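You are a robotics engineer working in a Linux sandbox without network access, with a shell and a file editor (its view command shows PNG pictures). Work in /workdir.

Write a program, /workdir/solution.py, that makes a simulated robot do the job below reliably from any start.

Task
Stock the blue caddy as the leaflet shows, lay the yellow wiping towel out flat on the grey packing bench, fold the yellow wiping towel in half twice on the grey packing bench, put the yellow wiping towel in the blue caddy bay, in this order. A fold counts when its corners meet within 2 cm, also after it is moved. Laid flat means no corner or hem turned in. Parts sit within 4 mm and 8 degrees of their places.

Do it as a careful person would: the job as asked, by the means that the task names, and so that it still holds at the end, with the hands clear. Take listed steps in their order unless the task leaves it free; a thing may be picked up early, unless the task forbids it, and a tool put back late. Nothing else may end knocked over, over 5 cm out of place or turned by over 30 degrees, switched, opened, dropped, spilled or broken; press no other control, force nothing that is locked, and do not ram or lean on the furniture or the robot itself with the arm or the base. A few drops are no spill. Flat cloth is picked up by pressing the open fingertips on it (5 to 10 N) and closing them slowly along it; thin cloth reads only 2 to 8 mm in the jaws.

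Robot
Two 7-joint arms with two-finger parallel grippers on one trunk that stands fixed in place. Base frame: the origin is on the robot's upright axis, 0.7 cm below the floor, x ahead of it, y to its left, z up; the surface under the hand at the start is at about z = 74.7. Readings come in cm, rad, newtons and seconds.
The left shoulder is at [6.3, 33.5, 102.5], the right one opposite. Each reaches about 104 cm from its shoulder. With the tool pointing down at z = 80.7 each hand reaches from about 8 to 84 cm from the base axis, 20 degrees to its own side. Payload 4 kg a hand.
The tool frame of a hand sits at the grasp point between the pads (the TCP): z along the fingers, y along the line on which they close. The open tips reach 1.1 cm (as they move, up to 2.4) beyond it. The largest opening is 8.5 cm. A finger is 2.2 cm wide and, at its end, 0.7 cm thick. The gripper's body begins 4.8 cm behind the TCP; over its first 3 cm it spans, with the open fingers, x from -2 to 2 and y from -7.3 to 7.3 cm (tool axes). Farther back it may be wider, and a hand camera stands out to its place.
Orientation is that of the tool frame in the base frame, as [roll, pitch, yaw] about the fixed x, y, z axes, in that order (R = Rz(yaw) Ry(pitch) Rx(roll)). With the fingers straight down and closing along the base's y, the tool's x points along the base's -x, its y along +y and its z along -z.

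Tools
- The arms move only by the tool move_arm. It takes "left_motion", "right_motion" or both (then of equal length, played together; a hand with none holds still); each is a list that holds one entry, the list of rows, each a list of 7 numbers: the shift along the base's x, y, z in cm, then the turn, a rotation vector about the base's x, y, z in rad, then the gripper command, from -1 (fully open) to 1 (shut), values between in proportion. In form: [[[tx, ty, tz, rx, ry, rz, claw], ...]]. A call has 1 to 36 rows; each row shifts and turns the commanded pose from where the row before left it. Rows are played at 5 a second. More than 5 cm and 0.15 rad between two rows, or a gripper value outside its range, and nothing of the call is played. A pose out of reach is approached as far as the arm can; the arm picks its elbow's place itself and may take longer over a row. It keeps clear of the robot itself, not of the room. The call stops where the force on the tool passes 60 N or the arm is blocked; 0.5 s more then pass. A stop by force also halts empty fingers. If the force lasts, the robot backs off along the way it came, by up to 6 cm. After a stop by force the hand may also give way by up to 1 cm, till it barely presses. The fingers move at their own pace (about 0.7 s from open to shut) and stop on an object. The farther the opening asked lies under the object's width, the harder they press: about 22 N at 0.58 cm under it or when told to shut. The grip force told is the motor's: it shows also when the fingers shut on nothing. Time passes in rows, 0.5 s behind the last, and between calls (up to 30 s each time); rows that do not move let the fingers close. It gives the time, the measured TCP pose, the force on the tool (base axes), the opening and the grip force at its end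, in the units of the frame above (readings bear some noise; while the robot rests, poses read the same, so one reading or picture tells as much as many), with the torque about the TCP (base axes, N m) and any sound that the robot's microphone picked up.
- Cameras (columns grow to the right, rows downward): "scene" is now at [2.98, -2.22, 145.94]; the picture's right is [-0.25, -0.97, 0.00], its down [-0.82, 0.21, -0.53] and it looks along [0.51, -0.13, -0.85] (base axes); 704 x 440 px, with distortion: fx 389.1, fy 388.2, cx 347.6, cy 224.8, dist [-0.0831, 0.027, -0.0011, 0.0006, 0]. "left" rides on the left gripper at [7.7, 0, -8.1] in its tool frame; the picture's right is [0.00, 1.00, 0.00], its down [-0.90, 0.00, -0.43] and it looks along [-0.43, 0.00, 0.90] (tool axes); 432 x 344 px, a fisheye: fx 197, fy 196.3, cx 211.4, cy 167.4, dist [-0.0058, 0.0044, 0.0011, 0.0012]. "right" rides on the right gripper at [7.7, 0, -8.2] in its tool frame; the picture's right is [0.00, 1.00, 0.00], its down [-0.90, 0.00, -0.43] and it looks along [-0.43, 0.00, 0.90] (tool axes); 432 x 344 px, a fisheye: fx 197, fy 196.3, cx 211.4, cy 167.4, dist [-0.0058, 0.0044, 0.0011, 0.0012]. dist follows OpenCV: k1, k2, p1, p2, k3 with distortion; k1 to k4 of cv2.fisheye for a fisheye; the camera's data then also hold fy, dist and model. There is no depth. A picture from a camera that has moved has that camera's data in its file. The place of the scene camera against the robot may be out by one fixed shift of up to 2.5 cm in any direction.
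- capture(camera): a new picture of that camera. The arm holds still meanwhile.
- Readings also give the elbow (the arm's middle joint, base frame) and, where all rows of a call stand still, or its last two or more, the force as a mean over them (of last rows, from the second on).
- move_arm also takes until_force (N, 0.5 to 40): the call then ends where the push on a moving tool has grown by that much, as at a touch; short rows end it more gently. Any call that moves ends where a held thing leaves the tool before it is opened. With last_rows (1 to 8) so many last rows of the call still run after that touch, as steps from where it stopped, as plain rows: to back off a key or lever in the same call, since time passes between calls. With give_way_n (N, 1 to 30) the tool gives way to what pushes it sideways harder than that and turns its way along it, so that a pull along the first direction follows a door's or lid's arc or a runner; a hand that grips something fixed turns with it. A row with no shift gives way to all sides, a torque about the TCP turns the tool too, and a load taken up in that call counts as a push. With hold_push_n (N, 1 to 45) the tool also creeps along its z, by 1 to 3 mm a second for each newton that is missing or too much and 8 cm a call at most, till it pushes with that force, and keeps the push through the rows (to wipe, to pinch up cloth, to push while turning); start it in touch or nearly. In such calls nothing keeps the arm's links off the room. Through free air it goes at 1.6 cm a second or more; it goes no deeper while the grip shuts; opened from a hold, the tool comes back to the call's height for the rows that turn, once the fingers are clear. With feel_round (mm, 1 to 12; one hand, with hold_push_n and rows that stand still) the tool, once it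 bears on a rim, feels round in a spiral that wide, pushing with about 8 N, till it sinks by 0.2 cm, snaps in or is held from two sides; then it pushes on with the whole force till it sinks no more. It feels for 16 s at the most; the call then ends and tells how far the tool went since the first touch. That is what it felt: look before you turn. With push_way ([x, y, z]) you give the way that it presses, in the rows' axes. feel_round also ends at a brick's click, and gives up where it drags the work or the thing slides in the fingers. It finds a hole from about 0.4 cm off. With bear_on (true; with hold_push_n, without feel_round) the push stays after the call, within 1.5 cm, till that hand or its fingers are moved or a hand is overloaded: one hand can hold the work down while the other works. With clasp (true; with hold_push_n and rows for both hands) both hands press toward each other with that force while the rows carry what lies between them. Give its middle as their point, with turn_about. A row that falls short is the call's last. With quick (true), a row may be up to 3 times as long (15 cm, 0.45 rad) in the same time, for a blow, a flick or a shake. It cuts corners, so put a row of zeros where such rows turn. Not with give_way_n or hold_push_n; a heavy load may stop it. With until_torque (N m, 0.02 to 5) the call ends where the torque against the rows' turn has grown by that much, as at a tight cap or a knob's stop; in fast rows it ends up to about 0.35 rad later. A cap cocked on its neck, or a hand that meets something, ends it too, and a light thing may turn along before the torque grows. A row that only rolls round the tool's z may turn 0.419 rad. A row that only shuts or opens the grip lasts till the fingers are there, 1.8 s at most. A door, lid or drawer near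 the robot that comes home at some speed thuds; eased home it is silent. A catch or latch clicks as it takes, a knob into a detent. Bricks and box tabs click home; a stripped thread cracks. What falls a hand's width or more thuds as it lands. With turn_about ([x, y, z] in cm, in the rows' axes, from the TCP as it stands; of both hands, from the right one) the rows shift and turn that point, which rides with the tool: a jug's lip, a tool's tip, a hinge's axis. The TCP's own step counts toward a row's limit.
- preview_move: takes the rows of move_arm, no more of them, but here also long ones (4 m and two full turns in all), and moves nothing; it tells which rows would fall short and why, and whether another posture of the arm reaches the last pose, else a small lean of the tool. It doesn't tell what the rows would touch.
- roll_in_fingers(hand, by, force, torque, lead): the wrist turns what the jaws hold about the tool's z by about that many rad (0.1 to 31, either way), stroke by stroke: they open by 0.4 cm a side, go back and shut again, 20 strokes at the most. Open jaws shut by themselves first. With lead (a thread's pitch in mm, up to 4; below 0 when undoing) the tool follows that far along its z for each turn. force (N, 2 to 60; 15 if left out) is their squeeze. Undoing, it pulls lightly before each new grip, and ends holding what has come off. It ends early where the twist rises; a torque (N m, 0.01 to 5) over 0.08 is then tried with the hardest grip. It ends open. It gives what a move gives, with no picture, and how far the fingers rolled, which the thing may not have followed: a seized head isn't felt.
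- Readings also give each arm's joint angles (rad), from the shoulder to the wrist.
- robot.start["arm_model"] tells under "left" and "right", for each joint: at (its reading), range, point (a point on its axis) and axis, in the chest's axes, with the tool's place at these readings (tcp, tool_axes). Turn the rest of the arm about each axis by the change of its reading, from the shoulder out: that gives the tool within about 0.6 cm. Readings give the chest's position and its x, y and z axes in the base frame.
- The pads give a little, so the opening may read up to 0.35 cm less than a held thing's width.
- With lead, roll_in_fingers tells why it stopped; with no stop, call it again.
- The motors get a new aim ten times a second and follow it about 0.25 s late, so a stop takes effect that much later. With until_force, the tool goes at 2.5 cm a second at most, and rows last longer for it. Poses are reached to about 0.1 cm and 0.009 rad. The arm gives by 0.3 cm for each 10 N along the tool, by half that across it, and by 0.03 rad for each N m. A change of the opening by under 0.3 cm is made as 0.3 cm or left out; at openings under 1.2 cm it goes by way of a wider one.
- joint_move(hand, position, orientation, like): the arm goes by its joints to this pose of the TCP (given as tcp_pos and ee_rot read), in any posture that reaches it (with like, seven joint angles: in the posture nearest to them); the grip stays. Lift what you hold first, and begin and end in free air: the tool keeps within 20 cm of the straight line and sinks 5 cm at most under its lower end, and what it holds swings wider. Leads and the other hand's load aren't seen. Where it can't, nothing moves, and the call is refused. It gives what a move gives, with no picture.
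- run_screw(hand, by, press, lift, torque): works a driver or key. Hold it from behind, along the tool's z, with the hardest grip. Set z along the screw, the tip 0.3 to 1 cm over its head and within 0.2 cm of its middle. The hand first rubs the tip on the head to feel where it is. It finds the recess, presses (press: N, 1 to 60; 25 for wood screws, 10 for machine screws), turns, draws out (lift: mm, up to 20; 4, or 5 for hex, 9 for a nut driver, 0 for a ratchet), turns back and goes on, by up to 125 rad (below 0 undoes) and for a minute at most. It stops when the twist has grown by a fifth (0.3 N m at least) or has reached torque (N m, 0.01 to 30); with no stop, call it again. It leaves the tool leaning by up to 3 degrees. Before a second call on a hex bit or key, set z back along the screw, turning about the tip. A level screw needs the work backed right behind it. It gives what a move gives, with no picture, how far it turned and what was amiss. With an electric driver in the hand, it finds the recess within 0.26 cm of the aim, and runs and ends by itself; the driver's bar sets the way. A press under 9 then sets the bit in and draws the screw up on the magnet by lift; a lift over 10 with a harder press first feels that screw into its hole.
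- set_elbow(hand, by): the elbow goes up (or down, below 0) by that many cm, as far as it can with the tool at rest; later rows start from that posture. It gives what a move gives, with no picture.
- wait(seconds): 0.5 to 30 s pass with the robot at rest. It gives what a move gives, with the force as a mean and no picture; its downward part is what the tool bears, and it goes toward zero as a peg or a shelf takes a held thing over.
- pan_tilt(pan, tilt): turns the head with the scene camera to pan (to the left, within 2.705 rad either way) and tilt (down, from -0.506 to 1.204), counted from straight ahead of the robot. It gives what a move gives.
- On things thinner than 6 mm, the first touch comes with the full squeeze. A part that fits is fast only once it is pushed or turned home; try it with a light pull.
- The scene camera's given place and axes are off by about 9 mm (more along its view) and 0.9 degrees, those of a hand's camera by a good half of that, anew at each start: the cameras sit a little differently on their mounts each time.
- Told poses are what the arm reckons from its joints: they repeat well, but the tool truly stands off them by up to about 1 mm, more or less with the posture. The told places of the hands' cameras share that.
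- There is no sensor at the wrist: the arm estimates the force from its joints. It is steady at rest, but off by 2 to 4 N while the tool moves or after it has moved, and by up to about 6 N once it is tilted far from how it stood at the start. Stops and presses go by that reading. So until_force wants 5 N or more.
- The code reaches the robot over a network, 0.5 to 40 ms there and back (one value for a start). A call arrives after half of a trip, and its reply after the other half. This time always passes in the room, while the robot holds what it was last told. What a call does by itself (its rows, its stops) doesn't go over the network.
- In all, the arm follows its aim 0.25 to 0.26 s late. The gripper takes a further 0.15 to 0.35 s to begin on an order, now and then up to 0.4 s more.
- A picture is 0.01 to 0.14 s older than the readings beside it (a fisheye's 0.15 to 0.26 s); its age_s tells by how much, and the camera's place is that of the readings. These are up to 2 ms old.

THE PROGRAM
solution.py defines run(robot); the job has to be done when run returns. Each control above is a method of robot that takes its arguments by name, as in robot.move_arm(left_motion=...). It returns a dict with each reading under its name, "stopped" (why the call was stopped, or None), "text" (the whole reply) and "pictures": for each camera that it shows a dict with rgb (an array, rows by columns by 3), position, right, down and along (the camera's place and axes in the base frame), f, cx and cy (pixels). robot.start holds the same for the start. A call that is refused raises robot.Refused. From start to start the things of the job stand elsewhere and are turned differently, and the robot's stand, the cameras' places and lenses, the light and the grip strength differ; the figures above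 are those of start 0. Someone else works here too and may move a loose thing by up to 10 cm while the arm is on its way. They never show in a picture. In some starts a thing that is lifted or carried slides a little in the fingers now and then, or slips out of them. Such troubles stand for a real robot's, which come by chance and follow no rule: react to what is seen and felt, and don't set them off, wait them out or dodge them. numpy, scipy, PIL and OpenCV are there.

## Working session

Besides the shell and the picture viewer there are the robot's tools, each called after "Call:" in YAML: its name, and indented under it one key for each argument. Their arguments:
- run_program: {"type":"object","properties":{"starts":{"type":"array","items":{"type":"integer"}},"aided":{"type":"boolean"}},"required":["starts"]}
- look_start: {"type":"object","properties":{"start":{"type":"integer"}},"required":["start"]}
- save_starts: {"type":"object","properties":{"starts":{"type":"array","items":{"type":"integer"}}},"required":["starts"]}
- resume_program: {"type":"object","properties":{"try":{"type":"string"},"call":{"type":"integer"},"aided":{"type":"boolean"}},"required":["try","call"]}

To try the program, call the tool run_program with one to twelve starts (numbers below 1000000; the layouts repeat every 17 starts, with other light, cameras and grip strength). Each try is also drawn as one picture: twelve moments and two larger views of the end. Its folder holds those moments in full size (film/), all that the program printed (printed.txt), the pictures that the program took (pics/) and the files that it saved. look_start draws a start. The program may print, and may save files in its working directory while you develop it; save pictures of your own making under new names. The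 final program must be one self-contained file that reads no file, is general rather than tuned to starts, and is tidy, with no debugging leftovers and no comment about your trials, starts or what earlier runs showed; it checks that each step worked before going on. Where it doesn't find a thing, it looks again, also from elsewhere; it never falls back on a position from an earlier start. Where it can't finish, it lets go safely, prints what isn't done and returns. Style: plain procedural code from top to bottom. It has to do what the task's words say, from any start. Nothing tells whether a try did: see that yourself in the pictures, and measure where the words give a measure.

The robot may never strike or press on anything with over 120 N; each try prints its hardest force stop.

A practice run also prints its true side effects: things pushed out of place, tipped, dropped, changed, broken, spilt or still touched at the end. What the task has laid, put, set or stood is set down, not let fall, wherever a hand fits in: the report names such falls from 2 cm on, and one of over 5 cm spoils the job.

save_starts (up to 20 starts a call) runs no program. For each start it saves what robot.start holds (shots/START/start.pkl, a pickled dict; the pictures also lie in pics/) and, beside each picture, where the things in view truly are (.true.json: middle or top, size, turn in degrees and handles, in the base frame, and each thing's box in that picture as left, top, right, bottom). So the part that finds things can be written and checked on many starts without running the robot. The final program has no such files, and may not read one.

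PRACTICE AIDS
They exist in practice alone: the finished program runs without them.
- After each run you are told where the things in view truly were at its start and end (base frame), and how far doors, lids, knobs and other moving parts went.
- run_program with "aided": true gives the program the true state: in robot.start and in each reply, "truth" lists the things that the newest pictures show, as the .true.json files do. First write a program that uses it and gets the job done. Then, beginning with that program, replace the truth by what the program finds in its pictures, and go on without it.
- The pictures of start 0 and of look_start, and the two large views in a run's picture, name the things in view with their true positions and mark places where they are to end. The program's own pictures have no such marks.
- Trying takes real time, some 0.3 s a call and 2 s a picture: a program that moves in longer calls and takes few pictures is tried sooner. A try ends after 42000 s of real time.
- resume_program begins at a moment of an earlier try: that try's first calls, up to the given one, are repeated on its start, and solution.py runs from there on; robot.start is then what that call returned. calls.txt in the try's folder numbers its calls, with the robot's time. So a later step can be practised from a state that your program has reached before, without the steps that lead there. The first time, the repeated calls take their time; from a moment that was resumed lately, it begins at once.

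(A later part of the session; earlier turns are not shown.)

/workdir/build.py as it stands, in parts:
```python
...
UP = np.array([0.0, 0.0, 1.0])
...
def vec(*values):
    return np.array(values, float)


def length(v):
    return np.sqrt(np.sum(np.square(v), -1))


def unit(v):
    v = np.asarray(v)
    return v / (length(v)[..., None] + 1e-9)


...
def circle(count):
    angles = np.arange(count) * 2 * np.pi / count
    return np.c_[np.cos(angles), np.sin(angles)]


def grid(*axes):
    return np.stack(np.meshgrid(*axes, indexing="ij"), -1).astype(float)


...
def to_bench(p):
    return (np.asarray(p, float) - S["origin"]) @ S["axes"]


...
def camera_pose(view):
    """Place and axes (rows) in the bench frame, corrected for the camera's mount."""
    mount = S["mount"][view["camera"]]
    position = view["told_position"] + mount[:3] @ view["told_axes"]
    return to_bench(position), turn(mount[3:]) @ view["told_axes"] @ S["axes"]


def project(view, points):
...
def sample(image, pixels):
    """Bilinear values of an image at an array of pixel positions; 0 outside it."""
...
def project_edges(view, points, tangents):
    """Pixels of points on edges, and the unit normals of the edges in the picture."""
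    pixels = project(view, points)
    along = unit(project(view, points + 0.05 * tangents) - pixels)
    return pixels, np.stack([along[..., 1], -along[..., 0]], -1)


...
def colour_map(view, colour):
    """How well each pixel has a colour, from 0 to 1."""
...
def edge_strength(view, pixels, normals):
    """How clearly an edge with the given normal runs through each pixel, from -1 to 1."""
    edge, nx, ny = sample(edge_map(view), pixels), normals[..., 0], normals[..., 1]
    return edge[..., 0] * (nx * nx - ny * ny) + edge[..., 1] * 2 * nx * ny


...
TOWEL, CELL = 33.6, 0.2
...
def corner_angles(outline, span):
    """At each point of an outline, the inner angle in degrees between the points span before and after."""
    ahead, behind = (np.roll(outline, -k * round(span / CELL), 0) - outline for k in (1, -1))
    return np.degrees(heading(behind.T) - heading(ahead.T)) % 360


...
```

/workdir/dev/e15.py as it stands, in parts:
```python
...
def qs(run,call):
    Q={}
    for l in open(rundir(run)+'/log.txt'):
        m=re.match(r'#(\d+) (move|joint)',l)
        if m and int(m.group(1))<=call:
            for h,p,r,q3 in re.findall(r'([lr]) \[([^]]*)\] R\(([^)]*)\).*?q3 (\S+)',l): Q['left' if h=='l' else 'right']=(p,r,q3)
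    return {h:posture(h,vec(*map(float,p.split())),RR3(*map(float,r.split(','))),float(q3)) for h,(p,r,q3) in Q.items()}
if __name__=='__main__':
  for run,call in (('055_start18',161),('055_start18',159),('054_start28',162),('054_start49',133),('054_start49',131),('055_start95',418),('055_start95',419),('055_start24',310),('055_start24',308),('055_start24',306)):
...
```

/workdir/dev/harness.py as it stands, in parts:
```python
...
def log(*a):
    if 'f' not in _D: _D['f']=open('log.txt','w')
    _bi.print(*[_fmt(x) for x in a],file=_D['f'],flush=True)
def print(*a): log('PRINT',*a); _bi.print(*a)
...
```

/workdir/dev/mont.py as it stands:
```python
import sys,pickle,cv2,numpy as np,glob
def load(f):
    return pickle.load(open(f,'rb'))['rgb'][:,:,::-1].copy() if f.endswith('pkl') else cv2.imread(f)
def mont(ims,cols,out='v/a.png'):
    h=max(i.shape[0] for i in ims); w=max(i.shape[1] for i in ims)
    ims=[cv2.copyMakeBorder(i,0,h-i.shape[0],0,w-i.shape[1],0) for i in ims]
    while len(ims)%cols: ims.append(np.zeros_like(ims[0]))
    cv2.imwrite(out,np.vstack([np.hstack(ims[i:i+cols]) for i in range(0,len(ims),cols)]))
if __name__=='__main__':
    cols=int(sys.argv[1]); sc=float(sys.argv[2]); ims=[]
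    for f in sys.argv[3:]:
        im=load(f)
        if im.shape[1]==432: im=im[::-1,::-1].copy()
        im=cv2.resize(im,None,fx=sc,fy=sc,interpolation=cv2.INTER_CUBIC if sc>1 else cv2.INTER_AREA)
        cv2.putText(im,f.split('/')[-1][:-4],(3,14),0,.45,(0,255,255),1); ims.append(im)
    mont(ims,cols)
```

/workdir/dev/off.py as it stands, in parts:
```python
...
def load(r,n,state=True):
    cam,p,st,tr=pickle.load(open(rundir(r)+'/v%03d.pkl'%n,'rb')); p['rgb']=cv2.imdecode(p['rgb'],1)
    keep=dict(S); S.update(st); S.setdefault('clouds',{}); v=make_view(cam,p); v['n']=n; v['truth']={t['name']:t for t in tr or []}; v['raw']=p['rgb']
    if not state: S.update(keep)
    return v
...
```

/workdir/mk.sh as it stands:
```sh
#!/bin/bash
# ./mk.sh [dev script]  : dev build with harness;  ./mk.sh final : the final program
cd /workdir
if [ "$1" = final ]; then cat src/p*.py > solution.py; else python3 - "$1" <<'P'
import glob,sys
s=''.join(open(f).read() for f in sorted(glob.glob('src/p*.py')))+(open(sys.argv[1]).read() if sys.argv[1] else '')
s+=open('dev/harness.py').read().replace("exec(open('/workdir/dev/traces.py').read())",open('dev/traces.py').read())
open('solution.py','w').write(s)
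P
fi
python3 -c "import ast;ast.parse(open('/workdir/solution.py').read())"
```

```bash
cd /workdir && cat dev/raw.py dev/sum.py dev/cl.py dev/off.py dev/d2.py; rm -f v/a.png; python3 dev/raw.py 056:3,4,9,10,12,13,15,16,21,22
```

```text
# python3 dev/raw.py RUN:n ... : raw hand pictures, cropped round the fingertips
exec(open('/workdir/dev/off.py').read())
W=int(os.environ.get('W',330)); Z=int(os.environ.get('Z',260)); ims=[]
for a in sys.argv[1:]:
    r,ns=a.split(':')
    for n in ns.split(','):
        v=load(r,int(n)); raw=np.clip(v['rgb'][:,:,::-1]*160,0,255).astype('u1'); cam=v['camera']
        p,R=pose(cam if cam!='scene' else 'left'); u,w=project(v,p+2*R[:,2]); k=W/Z
        im=cv2.warpAffine(raw,np.array([[k,0,W/2-k*u],[0,k,W*.6-k*w]]),(W,W),flags=cv2.INTER_CUBIC); cv2.putText(im,r[:3]+':'+n,(3,14),0,.45,(0,0,255),1); ims.append(im)
mont(ims,min(len(ims),int(os.environ.get('C',6))))
# python3 dev/sum.py RUN : one compact story per start
import sys,glob,re
for d in sorted(sum([glob.glob('/workdir/runs/'+a+'*') for a in sys.argv[1:]],[])):
    out=[]; t=''
    for l in open(d+'/log.txt'):
        l=l.strip(); m=re.search(r' t(\d+) ',l); t=m.group(1) if m else t
        if l.startswith('>>'): w=l.split(); out.append({'trail':'U','turn_over':'T','spread':'S','fold_first':'F1','fold_second':'F2','stow':'ST'}.get(w[1],w[2][:3])+'@'+w[-1])
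        elif l.startswith('RES pinch'): out.append(''.join(l.split()[2:]).replace('0.','.'))
        elif l.startswith('TW see'): out.append('[%s:%s]'%(l.split()[2],l.split('open ')[1][2:4]))
        elif l.startswith('RES'): out.append(l[4:].replace('dict','').replace('0.','.'))
        elif l.startswith('PRINT'): out.append('"'+l[6:].replace('towel: ','').replace('; looking again','').replace('the ','')[:34]+'"')
        elif l.startswith('!!') and 'TROUBLE' not in l and 'held thing' not in l: out.append(l[:70])
        elif re.match(r'\w*(Error|Trouble)',l.split('.')[-1]): out.append(l[:60])
    print(d.split('start')[1]+':',' '.join(out),'t'+t)
# python3 dev/cl.py RUN:n,n ... : raw crops round the true open corner, true corners marked
exec(open('/workdir/dev/off.py').read())
W=int(os.environ.get('W',380)); ims=[]
for a in sys.argv[1:]:
    r,ns=a.split(':')
    for n in ns.split(','):
        v=load(r,int(n)); raw=np.clip(v['rgb'][:,:,::-1]*150,0,255).astype('u1'); t=v['truth'].get('yellow wiping towel')
        c=to_bench(t['own_corners']); c=c[np.argsort(c[:,2])]; m=c.mean(0); d=length(camera_pose(v)[0]-m); Z=197*float(os.environ.get('Z',11))/d
        u,w=project(v,m); k=W/Z; M=np.array([[k,0,W/2-k*u],[0,k,W/2-k*w]])
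        im=cv2.warpAffine(raw,M,(W,W),flags=cv2.INTER_CUBIC); cv2.putText(im,r[:3]+'/'+r.split('start')[-1]+':'+n+' d%.0f'%d,(3,14),0,.45,(0,0,255),1)
        for i,q in enumerate(project(v,c)): cv2.circle(im,tuple(int(x) for x in M@[*q,1]),2,[(255,0,0),(0,160,0),(0,0,255),(255,0,255)][i],-1)
        ims.append(im)
mont(ims,min(len(ims),int(os.environ.get('C',4))))
# offline helpers: load the solution's parts and old exploration pictures
import sys,glob,pickle,os,time,json
sys.path[:0]=['/workdir','/workdir/dev']
exec(compile(''.join(open(f).read() for f in sorted(glob.glob('/workdir/src/p*.py'))),'/workdir/build.py','exec'))
open('/workdir/build.py','w').write(''.join(open(f).read() for f in sorted(glob.glob('/workdir/src/p*.py'))))
from mont import mont
from tab import truth as start_truth
np.set_printoptions(precision=2,suppress=True,linewidth=170)
def true_frame(st):
    c=start_truth(st)['blue call-out caddy']
    S.update(origin=vec(*c['centre'][:2],c['foot_top_z'][0]),axes=yawed(np.radians(c['yaw']+90)),mount={k:np.zeros(6) for k in ('left','right','scene')})
def old_view(f):
    p=pickle.load(open(f,'rb')); r={}
    for h in HANDS:
        r[h+'_tcp_pos']=p['tool'][h][0]; r[h+'_ee_rot']=Rotation.from_matrix(p['tool'][h][1]).as_euler('xyz'); r[h+'_grip_width']=p['width'][h]
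    S['reading']=r
    return make_view(p['cam'],p)
def bgr(view,k=1,mask=True):
    im=np.clip(view['rgb'][:,:,::-1]*150,0,255).astype('u1')
    im=cv2.resize(im,None,fx=k,fy=k,interpolation=cv2.INTER_CUBIC)
    if mask: cv2.drawContours(im,cv2.findContours(cv2.resize(view['clear'].astype('u1'),None,fx=k,fy=k,interpolation=0),cv2.RETR_LIST,2)[0],-1,(0,160,0),1)
    return im
def dots(im,px,k=1,c=(255,0,255),r=0):
    for u in np.reshape(px,(-1,2)):
        if np.abs(u).max()<5000: cv2.circle(im,tuple(np.round((u+.5)*k-.5).astype(int).tolist()),r,c,-1)
NAMES={'hydrometer':'bulb hydrometer','water bottle':'top-up water bottle','grease tub':'terminal grease tub','soda bottle':'soda wash bottle','minus adapter':'minus post adapter','plus adapter':'plus post adapter','fuse tube':'spare fuse tube','brush':'terminal brush'}
def cal_frame(st):
    true_frame(st); y=pickle.load(open('/workdir/dev/cal.pkl','rb'))[st]
    S['origin']=S['origin']+S['axes']@y[:3]; S['axes']=S['axes']@yawed(y[3]); S['mount']['left']=y[4:]
def true_feet(st):
    T=start_truth(st); return {n:to_bench([*T[m]['centre'][:2],T[m]['foot_top_z'][0]]) for n,m in NAMES.items()}
class Fake:
    def __init__(s,st): s.start=pickle.load(open(f'/workdir/shots/{st}/start.pkl','rb'))
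    def capture(s,camera): return s.start
def rundir(r): return glob.glob('/workdir/runs/'+r+'*')[0] if not os.path.isdir('/workdir/runs/'+r) else '/workdir/runs/'+r
def load(r,n,state=True):
    cam,p,st,tr=pickle.load(open(rundir(r)+'/v%03d.pkl'%n,'rb')); p['rgb']=cv2.imdecode(p['rgb'],1)
    keep=dict(S); S.update(st); S.setdefault('clouds',{}); v=make_view(cam,p); v['n']=n; v['truth']={t['name']:t for t in tr or []}; v['raw']=p['rgb']
    if not state: S.update(keep)
    return v
def staged(st):
    "state of a start with the caddy stocked and both hands parked"
    begin(Fake(st)); true_frame(st); S['reading']=dict(S['reading'])
    S.update(wall=32.6,front=-20.4,back=39.2,stand=vec(-.5,21.2,0),stocked=list(HOLES),site=vec(-1.6,-29.3,0),heaps=[(vec(4,-60.8,0),13.3)])
    S['parts']={n:(seat(n),UP) for n in HOLES}; S['laundry']=np.load('/workdir/dev/laundry.npy'); S['site']=vec(-1.1,-29,0)
    for h,p in (('left',(vec(-6,10,30),tool_down(150))),('right',(to_bench([48,-42,S['origin'][2]+34]),S['axes'].T@tool_down(170)))):
        S['reading'][h+'_joint angles']=best_posture(h,[p])[0]
def RR(a): return '(%.0f,%.0f)'%((np.degrees(heading(a[:,1]))-90)%360,np.degrees(np.arctan2(-a[2,0],-a[2,2])))
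def dev_run(robot):
    begin(robot); find_caddy(); park("right"); measure_frame(); park("left"); aim_head(); survey()
    for name in HOLES: stock_part(name)
    park("left"); look("scene")
```

View /workdir/v/a.png

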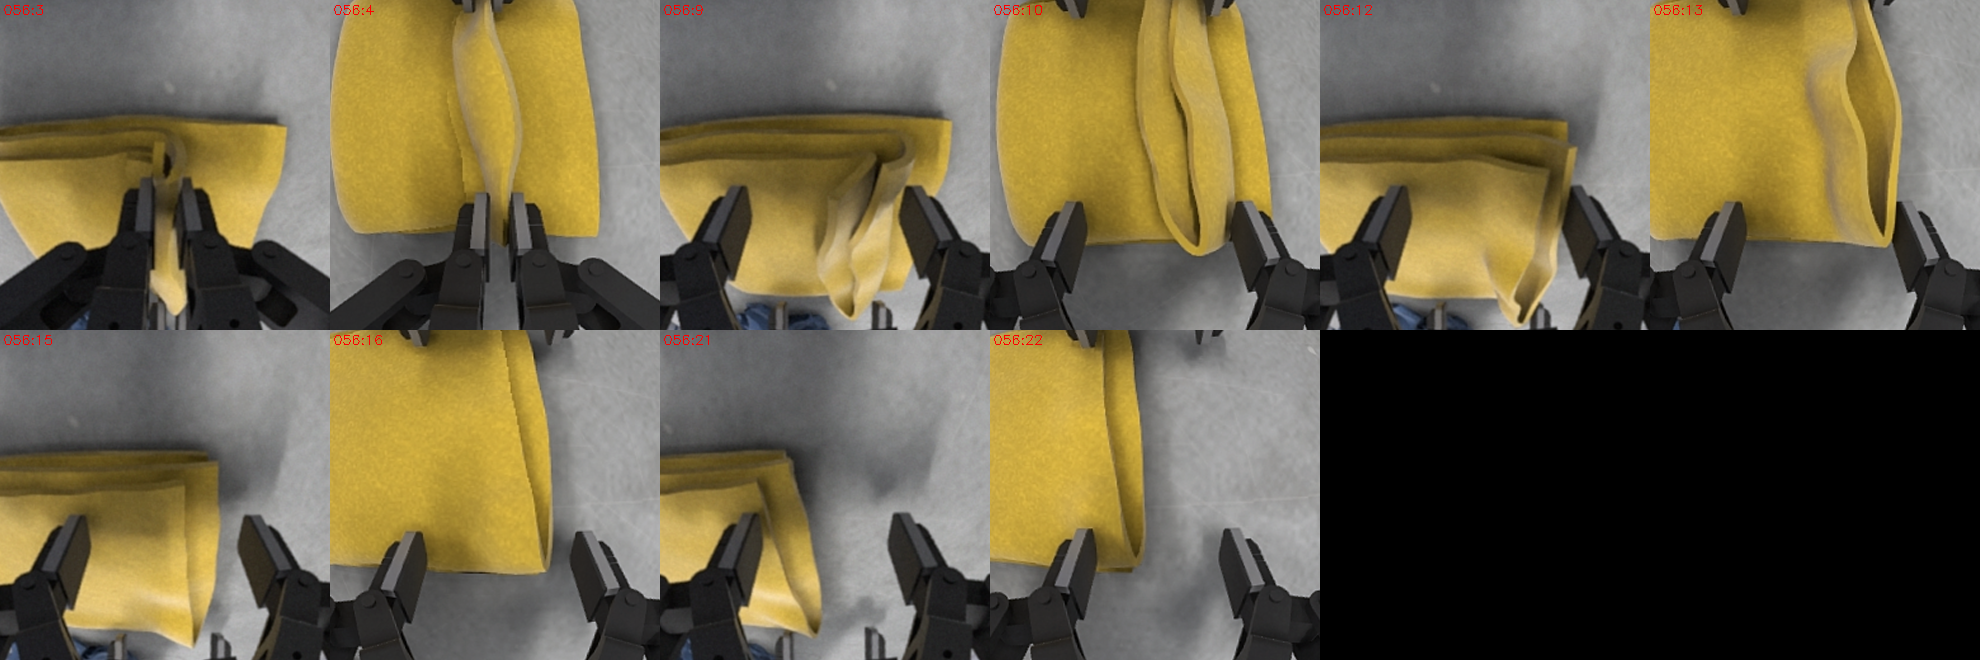

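```bash
cd /workdir
cat > dev/queue.txt <<'E'
('055_start19',175),dict(stroke=[(0,2.5,2),(-1,2.7,4),(-3.5,3.2,7),(-3.5,3.2,7,1),(1,3.1,7,1),(4.5,3.0,7,1)],irons=[2.2,-11.5])
E
./mk.sh dev/d9.py
```

```text
(no output)
```

Call:
resume_program:
  try: "055_start19"
  call: 175
  aided: true

```text
start 19: the program ran to its end; ended at 557 s after 63 calls; force stops 0; side effects: none; picture: runs/057_start19/film.png
truly, at the start (base frame, cm): soda wash bottle middle [63.8, 44.8, 81.0], turned -100.0 degrees; top-up water bottle middle [83.6, 45.8, 81.5], turned -147.0 degrees; terminal grease tub middle [56.0, 52.6, 78.0], turned -88.0 degrees; bulb hydrometer middle [82.7, 53.9, 82.0], turned -138.0 degrees; spare fuse tube middle [34.0, 48.8, 78.1], turned 151.0 degrees; plus post adapter middle [48.2, 44.7, 77.7], turned -88.0 degrees; minus post adapter middle [33.1, 55.6, 77.2], turned 107.0 degrees; terminal brush middle [40.2, 44.5, 79.6], turned -88.0 degrees; yellow wiping towel middle [54.6, 1.2, 76.7], its own corners [[53.0, -2.7, 75.1], [44.5, 2.1, 75.1], [50.9, 9.7, 77.0], [64.0, -10.4, 75.1]], 30% lying open; grey packing bench top [73.9, -9.3, 74.8], turned -88.0 degrees; blue caddy bay top [47.8, 27.0, 75.3], turned -88.0 degrees; supplies stand middle [52.1, 48.6, 75.7], turned -88.0 degrees; blue call-out caddy middle [53.3, 27.2, 76.6], turned -88.0 degrees; blue work t-shirt middle [56.2, -31.2, 78.9], its own corners (two of the hem, then the upper outer ends) [[60.2, -17.5, 74.9], [58.0, -31.2, 74.9], [48.3, -22.9, 75.0], [63.8, -24.0, 74.9]], the middle of its top edge [55.8, -45.2, 75.7], 13% lying open
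truly, at the end (base frame, cm): soda wash bottle middle [63.8, 44.8, 81.0], turned -100.0 degrees; top-up water bottle middle [83.6, 45.8, 81.5], turned -147.0 degrees; terminal grease tub middle [56.0, 52.6, 78.0], turned -88.0 degrees; bulb hydrometer middle [82.7, 53.9, 82.0], turned -138.0 degrees; spare fuse tube middle [34.0, 48.8, 78.1], turned 151.0 degrees; plus post adapter middle [48.2, 44.7, 77.7], turned -88.0 degrees; minus post adapter middle [33.1, 55.6, 77.2], turned 107.0 degrees; terminal brush middle [40.2, 44.5, 79.6], turned -88.0 degrees; yellow wiping towel middle [64.9, -1.3, 75.9], its own corners [[73.3, 5.7, 75.1], [73.1, 6.5, 75.7], [73.8, 6.6, 76.4], [72.5, 5.8, 77.0]], 27% lying open; grey packing bench top [73.9, -9.3, 74.8], turned -88.0 degrees; blue caddy bay top [47.8, 27.2, 75.3], turned -89.0 degrees; blue call-out caddy middle [53.3, 27.3, 76.6], turned -89.0 degrees; blue work t-shirt middle [56.2, -31.2, 78.9], its own corners (two of the hem, then the upper outer ends) [[58.6, -17.0, 74.9], [58.0, -31.2, 74.9], [48.3, -22.9, 75.0], [63.8, -24.0, 74.9]], the middle of its top edge [55.8, -45.2, 75.7], 13% lying open
```

```bash
cd /workdir; grep -E 'RES|!!' runs/057*/log.txt
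```

```text
RES ('055_start19',175),dict(stroke=[(0,2.5,2),(-1,2.7,4),(-3.5,3.2,7),(-3.5,3.2,7,1),(1,3.1,7,1),(4.5,3.0,7,1)],irons=[2.2,-11.5])
RES f1 far (-0.3 0.7) near (0.0 0.9)
!! NOTE 184 stopped in row 5 (right hand): the held thing left the tool; the commanded pose is now the measured one
RES pinch l 0.91 r 0.80
RES laid[3, 4] L1(16.9 -21.3) x(-0.3 -6.4 -7.9) y(0.6 0.4 -0.7) z(0.4 0.8 2.1 1.8) GAP 8.0
RES a-3.5[6, 7] L1(17.7 -21.4) x(-0.3 -4.9 -6.5) y(0.6 0.6 -0.4) z(0.4 0.8 4.0 4.8) GAP 6.5
RES a1.0[9, 10] L1(17.7 -21.4) x(-0.3 0.3 -1.4) y(0.7 0.8 0.0) z(0.4 1.0 1.8 2.3) GAP 1.9
RES a4.5[12, 13] L1(17.7 -21.4) x(-0.3 0.3 -1.4) y(0.7 0.8 0.0) z(0.4 1.0 1.8 2.3) GAP 1.9
RES f2 x(-0.3 0.3 -1.4) y(0.7 0.8 0.0) z(0.4 1.0 1.8 2.3) GAP 1.9
RES ir x(-0.2 0.4 -1.3) y(0.8 0.9 0.2) z(0.4 1.0 1.8 2.2) GAP 1.8
RES ir x(-0.2 0.5 -0.8) y(0.8 0.9 0.1) z(0.4 1.0 1.7 2.3) GAP 1.5
```

```bash
cd /workdir
cat > dev/e16.py <<'E'
# outline size against true spread, for twice-folded states
exec(open('/workdir/dev/off.py').read())
rows=[]
for d in sorted(sum([glob.glob('/workdir/runs/'+a+'*') for a in sys.argv[1:]],[])):
    L=open(d+'/log.txt').read().split('\n')
    for l,q in zip(L,L[1:]):
        if l.startswith('TW see') and q.startswith('QUAD'):
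            c=np.array([[float(x) for x in m.split()] for m in re.findall(r'\(([^)]*)\)',l)]); Q=np.array([[float(x) for x in m.split()] for m in re.findall(r'\(([^)]*)\)',q)])
            if length(c[:,None]-c).max()>7: continue
            c=c[np.argsort(c[:,2])][:,:2]; bay=Q[:,1].mean()>-11; way=vec(0,-1) if bay else vec(1,0)
            Q=np.roll(Q,-np.argmin((Q+np.roll(Q,-1,0))@way),0); nl,nr,fr,fl=Q; a=unit(fl-nl); b=vec(-a[1],a[0])
            x,y=(c-fl)@a,(c-fl)@b
            print(d[-11:].replace('_start','/').lstrip('/s'),l.split()[2],'B' if bay else ' ','A%.0f'%float(q.split()[1]),'l %.1f %.1f w %.1f %.1f'%(length(fl-nl),length(fr-nr),length(fl-fr),length(nl-nr)),'x',x.round(1),'y',y.round(1),'sp %.1f %.1f gap %.1f'%(np.ptp(x),np.ptp(y),length(c[:,None]-c).max()))
E
python3 dev/e16.py 054 055 | sed 's/  */ /g; s/0\././g'
```

```text
054/20 43 A279 l 16.1 18.5 w 16.3 16.8 x [-1.3 .2 -2.7 .5] y [ .1 -.2 .4 .5] sp 3.2 .8 gap 3.2
054/22 32 A268 l 17.1 18.6 w 16.3 15.5 x [-3. -1.8 -.4 -.9] y [-3.1 -1.2 -2.3 .6] sp 2.7 3.6 gap 4.2
054/22 39 B A280 l 16.4 17.3 w 19.0 13.0 x [-2.2 -1.8 -.3 -.9] y [-4.6 -3.9 -5.1 -1.3] sp 1.9 3.8 gap 3.8
054/23 35 A277 l 17.3 16.9 w 16.2 16.2 x [-1.4 -1. -. -1.6] y [-.1 .5 .6 -.3] sp 1.5 .9 gap 1.8
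054/23 42 B A257 l 16.9 15.8 w 16.1 15.7 x [-.5 -.4 .4 -1.5] y [-. .6 .2 -.4] sp 1.9 1.0 gap 2.0
054/27 32 A281 l 17.2 17.5 w 16.9 16.5 x [-2.4 -.4 -2. -.2] y [ .7 -2.4 .9 -.3] sp 2.2 3.3 gap 3.7
054/27 39 B A270 l 16.8 15.5 w 17.0 15.9 x [-.2 -1.3 -1.8 .8] y [-.2 .3 -.3 -3. ] sp 2.6 3.3 gap 3.9
054/32 35 A283 l 17.1 16.6 w 17.8 16.0 x [-1.5 -1.3 .2 -.9] y [-1.1 -.7 .2 -. ] sp 1.7 1.3 gap 2.1
054/32 42 B A276 l 17.0 16.4 w 18.5 15.2 x [-.6 -1.4 .1 -1.7] y [-2.8 -2.1 -1. -.7] sp 1.9 2.1 gap 2.4
054/35 32 A274 l 18.3 16.4 w 16.5 16.4 x [-1.9 -2.8 -.6 -4.3] y [-1. . -1.5 .9] sp 3.7 2.3 gap 4.4
054/35 39 B A270 l 17.4 15.4 w 17.0 15.0 x [-.8 -1.9 .3 -3.8] y [-1.8 -.8 -2.2 .6] sp 4.0 2.9 gap 4.9
054/42 35 A270 l 16.8 17.0 w 16.3 16.7 x [-.8 .3 .6 -.3] y [-.2 .1 .1 .4] sp 1.4 .6 gap 1.4
054/42 42 B A264 l 17.6 16.1 w 16.4 16.2 x [-1.6 -.9 .1 -1.9] y [-.8 -.5 -.6 -.3] sp 2.0 .5 gap 2.0
054/46 32 A274 l 17.2 16.2 w 16.4 16.3 x [-1. -1.1 . -1.5] y [-1. .4 .5 .1] sp 1.6 1.5 gap 1.8
054/46 39 B A257 l 16.7 15.8 w 16.8 15.2 x [ .3 .1 .3 -2.3] y [-1.7 -.4 -.3 .1] sp 2.6 1.8 gap 3.2
054/98 41 A271 l 17.5 16.7 w 16.2 16.5 x [-1.4 -.9 .2 -1.8] y [-1. .2 .4 .3] sp 2.0 1.4 gap 2.1
054/98 48 B A277 l 17.8 16.8 w 17.5 15.7 x [-1.3 -1.3 -3.3 .3] y [-2.8 -1.3 .2 -1.1] sp 3.6 3.0 gap 3.9
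055/17 34 A282 l 17.3 16.6 w 17.3 16.7 x [-1.4 -1.6 .1 -1. ] y [-.3 .6 -.3 -.8] sp 1.7 1.3 gap 1.9
055/17 39 B A267 l 17.6 16.3 w 16.6 16.4 x [-1.3 -1.3 .1 -1.8] y [-.3 .6 -.2 -.2] sp 1.9 .9 gap 1.9
055/17 44 B A271 l 16.9 16.2 w 16.9 16.2 x [-1.4 -1.4 .1 -1.9] y [-.4 .5 -.2 -.1] sp 2.0 .9 gap 2.0
055/17 67 A278 l 17.0 17.5 w 16.7 16.5 x [-1.7 -.7 . -.8] y [-.3 -. .2 -.6] sp 1.7 .8 gap 1.8
055/17 71 B A269 l 17.3 16.2 w 16.9 15.8 x [-.5 -.4 -1.9 .2] y [-1.2 -.6 -.4 -.4] sp 2.1 .8 gap 2.1
055/17 76 B A275 l 17.2 16.0 w 16.9 16.3 x [-1.4 -.9 .1 -1.1] y [-1.1 -.5 -.4 -.2] sp 1.5 .9 gap 1.7
055/19 37 A274 l 18.1 17.0 w 16.3 16.5 x [-2.3 -2.6 -.6 -5.8] y [-.4 .5 . .7] sp 5.2 1.0 gap 5.2
055/19 42 B A273 l 17.4 16.9 w 17.0 16.1 x [-1.6 -1.8 .1 -2.4] y [-1.7 -.9 -1.2 -.3] sp 2.5 1.4 gap 2.7
055/19 44 B A283 l 17.8 16.9 w 17.2 16.0 x [-.8 -1. .8 -1.4] y [-2.3 -1.5 -1.9 -1. ] sp 2.2 1.3 gap 2.4
055/21 34 A282 l 17.6 17.2 w 16.3 16.2 x [-1.2 -.7 -.4 -1.7] y [-.2 .4 .3 -.3] sp 1.3 .7 gap 1.4
055/21 38 B A266 l 17.1 16.2 w 16.4 15.9 x [-.8 -.3 . -1.8] y [-.4 .2 . -.4] sp 1.8 .6 gap 1.8
055/21 43 B A266 l 16.5 15.9 w 16.5 16.1 x [-1.3 -.5 . -. ] y [-.3 .3 . -.9] sp 1.3 1.2 gap 1.4
055/24 37 A285 l 16.7 18.7 w 16.8 16.8 x [-1.6 -1.6 . -.4] y [ .1 .8 .4 -.2] sp 1.6 1.0 gap 1.6
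055/24 42 B A270 l 17.4 16.1 w 16.4 16.5 x [-1.1 -1.2 .3 -1.5] y [-.6 .2 -.3 -.4] sp 1.8 .8 gap 1.8
055/24 47 B A271 l 16.6 16.0 w 16.7 16.6 x [-1.4 -1.3 .3 . ] y [-.8 -. -.4 -.7] sp 1.7 .7 gap 1.7
055/25 34 A278 l 17.2 16.8 w 16.7 16.5 x [-1.5 -1. -. -1.1] y [-.1 .6 .2 -.7] sp 1.5 1.3 gap 1.5
055/25 38 B A259 l 17.2 16.0 w 15.7 16.0 x [-1.1 -.9 .2 -1.7] y [ .2 .8 . -.7] sp 1.9 1.5 gap 2.0
055/25 43 B A259 l 16.3 15.8 w 15.9 16.5 x [-1.4 -1. . -.2] y [ . .6 . -.6] sp 1.4 1.1 gap 1.4
055/26 46 A284 l 17.3 16.9 w 17.1 16.4 x [-2.4 -2.4 -.3 -1. ] y [-1.4 -.5 .2 -.3] sp 2.1 1.5 gap 2.6
055/26 50 B A274 l 17.4 16.3 w 16.9 15.9 x [-1.8 -1.8 -. -1.9] y [-1.5 -.6 .1 -.1] sp 1.9 1.6 gap 2.4
055/26 55 B A276 l 16.8 16.1 w 16.9 16.0 x [-1.7 -1.7 .1 -.4] y [-1.5 -.6 .1 -.1] sp 1.8 1.6 gap 2.4
055/27 34 A274 l 17.5 18.0 w 16.3 16.1 x [-1.7 -1.5 -.3 -2.2] y [-.9 .6 .6 .3] sp 1.9 1.5 gap 2.1
055/27 38 B A265 l 17.5 15.6 w 15.7 15.9 x [ . -.2 .5 -2.7] y [-1.8 -.4 -.6 .1] sp 3.3 1.9 gap 3.3
055/27 43 B A263 l 17.1 15.7 w 16.3 16.3 x [-.8 -.8 .1 -1.3] y [-2. -.7 -.9 -.1] sp 1.4 1.9 gap 1.9
055/27 46 A205 l 7.0 22.2 w 15.2 2.3 x [-19.9 -18.4 -18.2 -13.7] y [-12.3 -13.7 -11.5 -12.6] sp 6.2 2.2 gap 6.2
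055/29 40 A274 l 17.9 16.6 w 15.8 16.0 x [-1.9 -1. .1 -1.8] y [. .3 .5 .5] sp 2.0 .5 gap 2.1
055/29 45 B A271 l 17.3 16.3 w 16.9 15.7 x [-.7 -.5 .3 -1.5] y [-1. -.6 -.4 -.2] sp 1.8 .9 gap 1.8
055/29 50 B A279 l 16.8 16.3 w 17.2 16.4 x [-1.3 -.9 . -.3] y [-1.3 -.9 -.6 -.2] sp 1.4 1.1 gap 1.5
055/29 76 A288 l 17.5 17.0 w 16.3 17.2 x [-1.6 -1.9 -.1 -1.7] y [-.9 .4 .4 -.9] sp 1.8 1.4 gap 2.1
055/29 80 B A252 l 16.6 15.8 w 16.1 15.5 x [-.1 -.2 .2 -1.8] y [-.6 .5 .3 -.4] sp 1.9 1.1 gap 2.1
055/33 40 A276 l 17.4 17.1 w 16.3 16.5 x [-2. -1.7 -.1 -1.1] y [-.2 .7 .1 -.6] sp 1.9 1.3 gap 1.9
055/33 44 B A265 l 17.8 16.2 w 16.3 15.7 x [-1.3 -1.3 .3 -2.3] y [-.9 .1 -.1 -. ] sp 2.6 1.0 gap 2.6
055/33 49 B A268 l 17.0 16.3 w 16.3 16.3 x [-1.8 -1.2 .2 -.2] y [-.6 .3 .1 -.3] sp 2.0 .9 gap 2.1
055/49 37 A278 l 17.1 16.9 w 16.6 16.3 x [-1.2 -.8 -. -1.5] y [-.7 -.1 .2 -.1] sp 1.5 .9 gap 1.5
055/49 41 B A259 l 17.0 15.8 w 15.9 15.8 x [-.3 -. .2 -1.6] y [-.1 .3 . -.2] sp 1.8 .5 gap 1.8
055/49 46 B A260 l 16.2 15.6 w 16.1 16.3 x [-1. -.3 -. -. ] y [-.4 .2 .1 -.4] sp 1.0 .7 gap 1.1
055/95 34 A270 l 16.6 16.3 w 16.6 16.7 x [-1.2 -1. .3 -1. ] y [-.2 .4 -.1 -1.9] sp 1.4 2.3 gap 2.3
055/95 38 B A265 l 17.3 16.2 w 16.3 16.1 x [-1.4 -1.6 .1 -1.5] y [ . .5 -.1 -1.1] sp 1.7 1.6 gap 1.9
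055/95 43 B A270 l 16.7 16.1 w 16.9 16.4 x [-2. -1.5 .5 .4] y [ . .4 -.2 -1.4] sp 2.5 1.8 gap 2.7
055/95 72 A290 l 17.6 16.3 w 17.7 16.8 x [-3.3 -2.1 .2 -.4] y [ .6 .9 -1.5 -2.8] sp 3.5 3.8 gap 4.4
055/95 77 B A270 l 18.1 16.0 w 17.1 15.6 x [-3.3 -2.7 -.1 -1.4] y [ .5 .8 -1.4 -2. ] sp 3.2 2.8 gap 3.7
055/95 82 B A268 l 16.2 15.7 w 17.6 16.5 x [-3.5 -2.3 .4 .5] y [ .2 .9 -1.2 -1.8] sp 4.0 2.7 gap 4.5
```

```bash
cd /workdir && cat > dev/e17.py <<'E'
# rectified close views of the open corner of twice-folded states
exec(open('/workdir/dev/off.py').read())
def cases(runs):
    for d in sorted(sum([glob.glob('/workdir/runs/'+a+'*') for a in runs],[])):
        for l in open(d+'/log.txt'):
            if l.startswith('QUAD'): Q=np.array([[float(x) for x in m.split()]+[0] for m in re.findall(r'\(([^)]*)\)',l)]); A=float(l.split()[1])
            if l.startswith('CLOSE') and A<330:
                bay=Q[:,1].mean()>-11; way=vec(0,-1,0) if bay else vec(1,0,0)
                yield os.path.basename(d),int(l.split()[1]),bay,np.roll(Q,-np.argmin((Q+np.roll(Q,-1,0))@way),0)
if __name__=='__main__':
    ims=[]
    for d,n,bay,Q in list(cases(sys.argv[3:]))[int(sys.argv[1]):int(sys.argv[2])]:
        v=load(d,n); a,b=unit(Q[0]-Q[3]),unit(Q[2]-Q[3]); t=np.arange(-2,7,1/30); g=grid(t,t); z=2.2+.5*bay
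        P=Q[3]+g[...,:1]*a+g[...,1:]*b+z*UP; im=sample(v['rgb'],project(v,P)); im=im/np.median(im[120:,120:,0])
        im=np.ascontiguousarray(np.clip((im[:,:,::-1]-.3)*270,0,255).astype('u1'))
        c=to_bench(v['truth']['yellow wiping towel']['own_corners']); c=c[np.argsort(c[:,2])]; cam=camera_pose(v)[0]
        for i,q in enumerate(c):
            q=cam+(q-cam)*(z-cam[2])/(q[2]-cam[2]); u=np.linalg.lstsq(np.array([a,b]).T,q-Q[3],rcond=None)[0]
            cv2.circle(im,(int((u[1]+2)*30),int((u[0]+2)*30)),2,[(255,0,0),(0,160,0),(0,0,255),(255,0,255)][i],-1)
        cv2.putText(im,d[9:]+':%d z%.1f'%(n,c[3,2]-.5*bay),(100,262),0,.45,(0,0,0),1); ims.append(im)
    mont(ims,7)
E
rm -f v/a.png; python3 dev/e17.py 0 28 055
```

```text
(no output)
```

View /workdir/v/a.png

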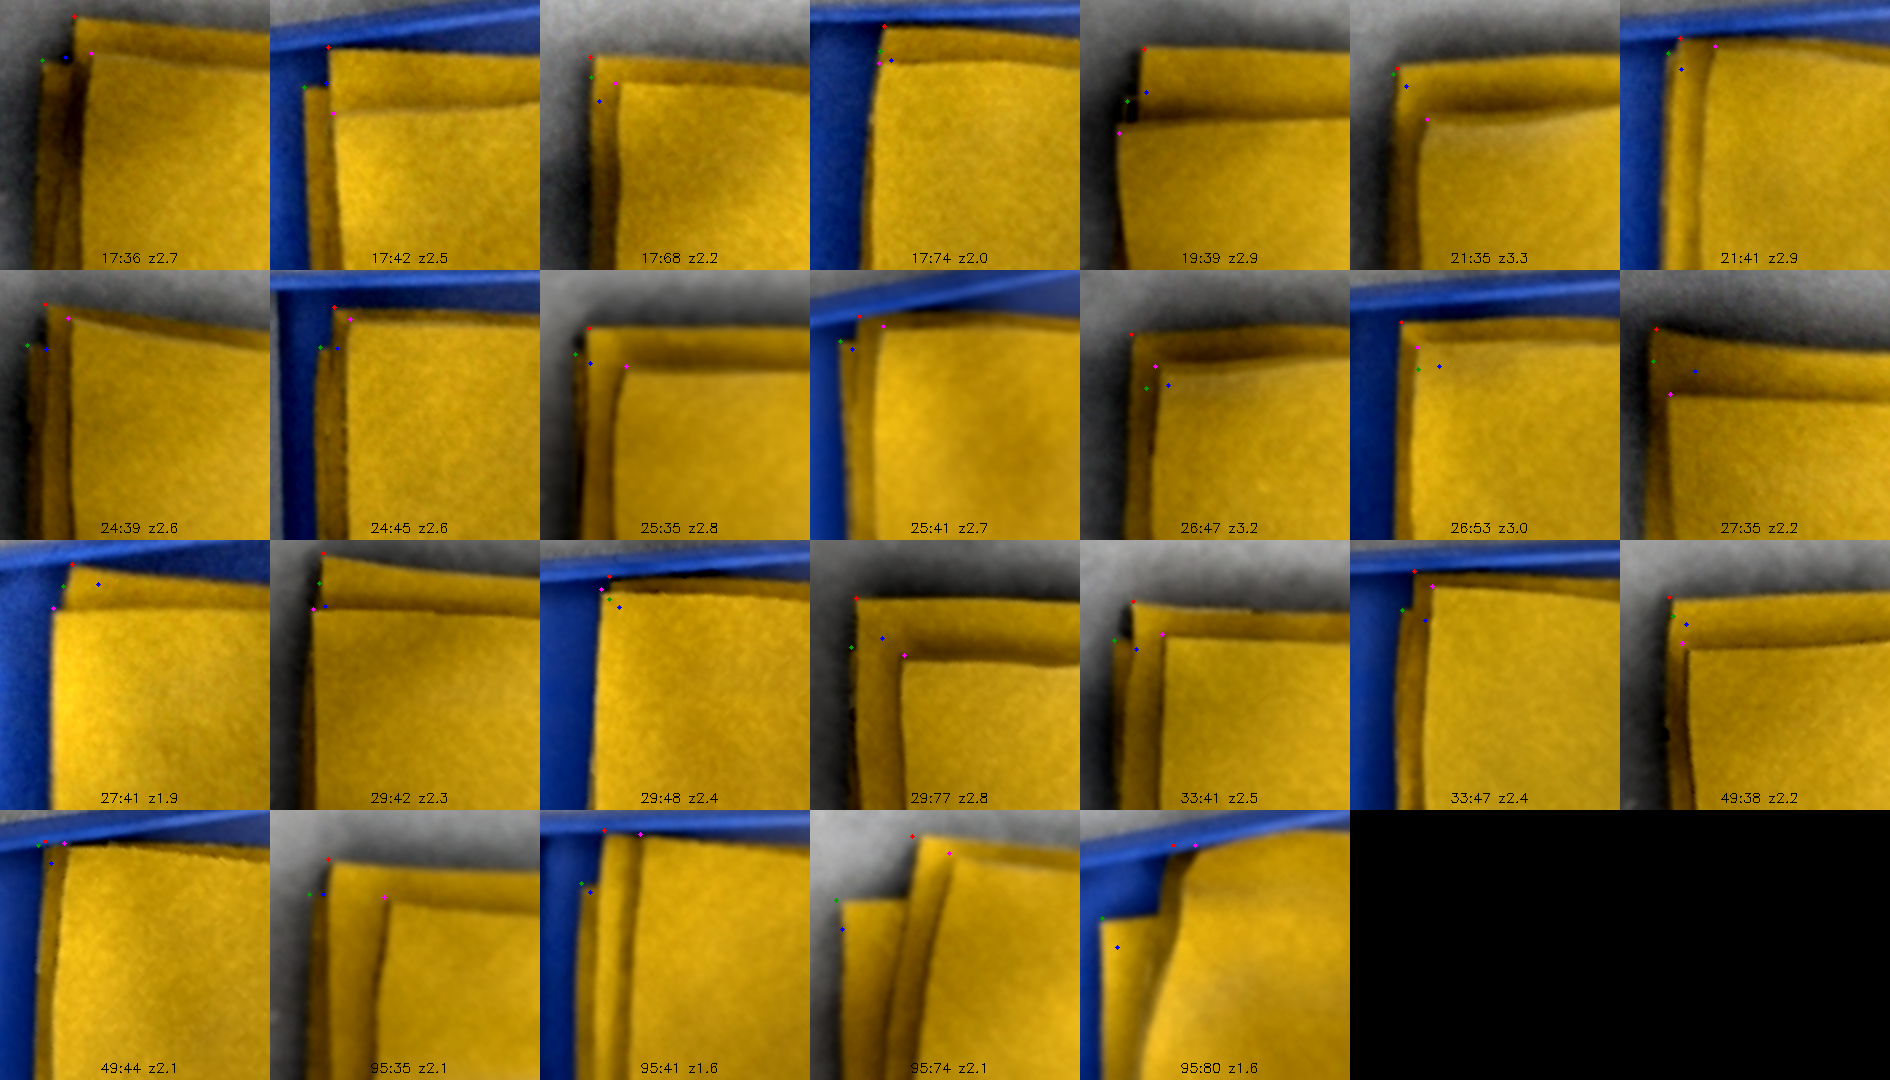

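```bash
cd /workdir && cat > dev/e18.py <<'E'
__name__='x'; exec(open('/workdir/dev/e17.py').read())
def layer_corners(view, corner, axes):
    """The corners of layers that show near the open corner of the folded towel, whose hems run along two axes."""
    cell = 0.05
    plane = corner + grid(*[np.arange(-3, 8, cell)] * 2) @ axes
    cloth = (sample(colour_map(view, "towel"), project(view, plane)) > 0.5).astype(np.uint8)
    outline = max(cv2.findContours(cloth, cv2.RETR_EXTERNAL, cv2.CHAIN_APPROX_NONE)[0], key=len)[:, 0]
    outline = plane[outline[:, 1], outline[:, 0]]
    tips = outline[(corner_angles(outline, 0.5 * CELL / cell) < 135) & (length(outline - corner) < 5)]
    hems = []
    for k, axis in enumerate(axes):
        edge = np.moveaxis(edge_strength(view, *project_edges(view, plane, axis)) * cv2.dilate(cloth, None, iterations=3), k, 0)
        edge = cv2.blur(cv2.dilate(cv2.blur(edge, (1, 9)), np.ones((1, 5))), (1, 50), anchor=(0, 0))
        hems.append(np.moveaxis(edge, 0, k))
    sc=np.minimum(*hems)
    inward=(plane-corner)@axes.sum(0)
    top=plane.reshape(-1,3)[np.argmax(np.minimum(sc,TH)+.02*inward)]
    return tips,top-.15*axes.sum(0),sc,plane
TH=float(os.environ.get('TH',.4)); ims=[]
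for d,n,bay,Q in list(cases(sys.argv[3:]))[int(sys.argv[1]):int(sys.argv[2])]:
    v=load(d,n); ax=unit([Q[0]-Q[3],Q[2]-Q[3]]); c0=Q[3]+(2.0+.5*bay)*UP
    tips,top,sc,P=layer_corners(v,c0,ax); pts=np.vstack([tips,top])
    c=to_bench(v['truth']['yellow wiping towel']['own_corners'])[:,:2]
    im=sample(v['rgb'],project(v,P)); im=np.ascontiguousarray(np.clip((im[:,:,::-1]/np.median(im[120:,120:,0])-.3)*270,0,255).astype('u1')); im[...,0]=np.clip(sc*400,0,255)
    for q in pts:
        u=np.linalg.lstsq(ax.T,q-c0,rcond=None)[0]; cv2.circle(im,(int((u[1]+3)*20),int((u[0]+3)*20)),2,(0,0,255),-1)
    cv2.putText(im,d[9:]+':%d %.1f T%.1f'%(n,length(pts[:,None]-pts).max(),length(c[:,None]-c).max()),(70,212),0,.45,(0,0,0),1); ims.append(im)
mont(ims,8)
E
rm -f v/a.png; python3 dev/e18.py 0 48 055 054
```

```text
(no output)
```

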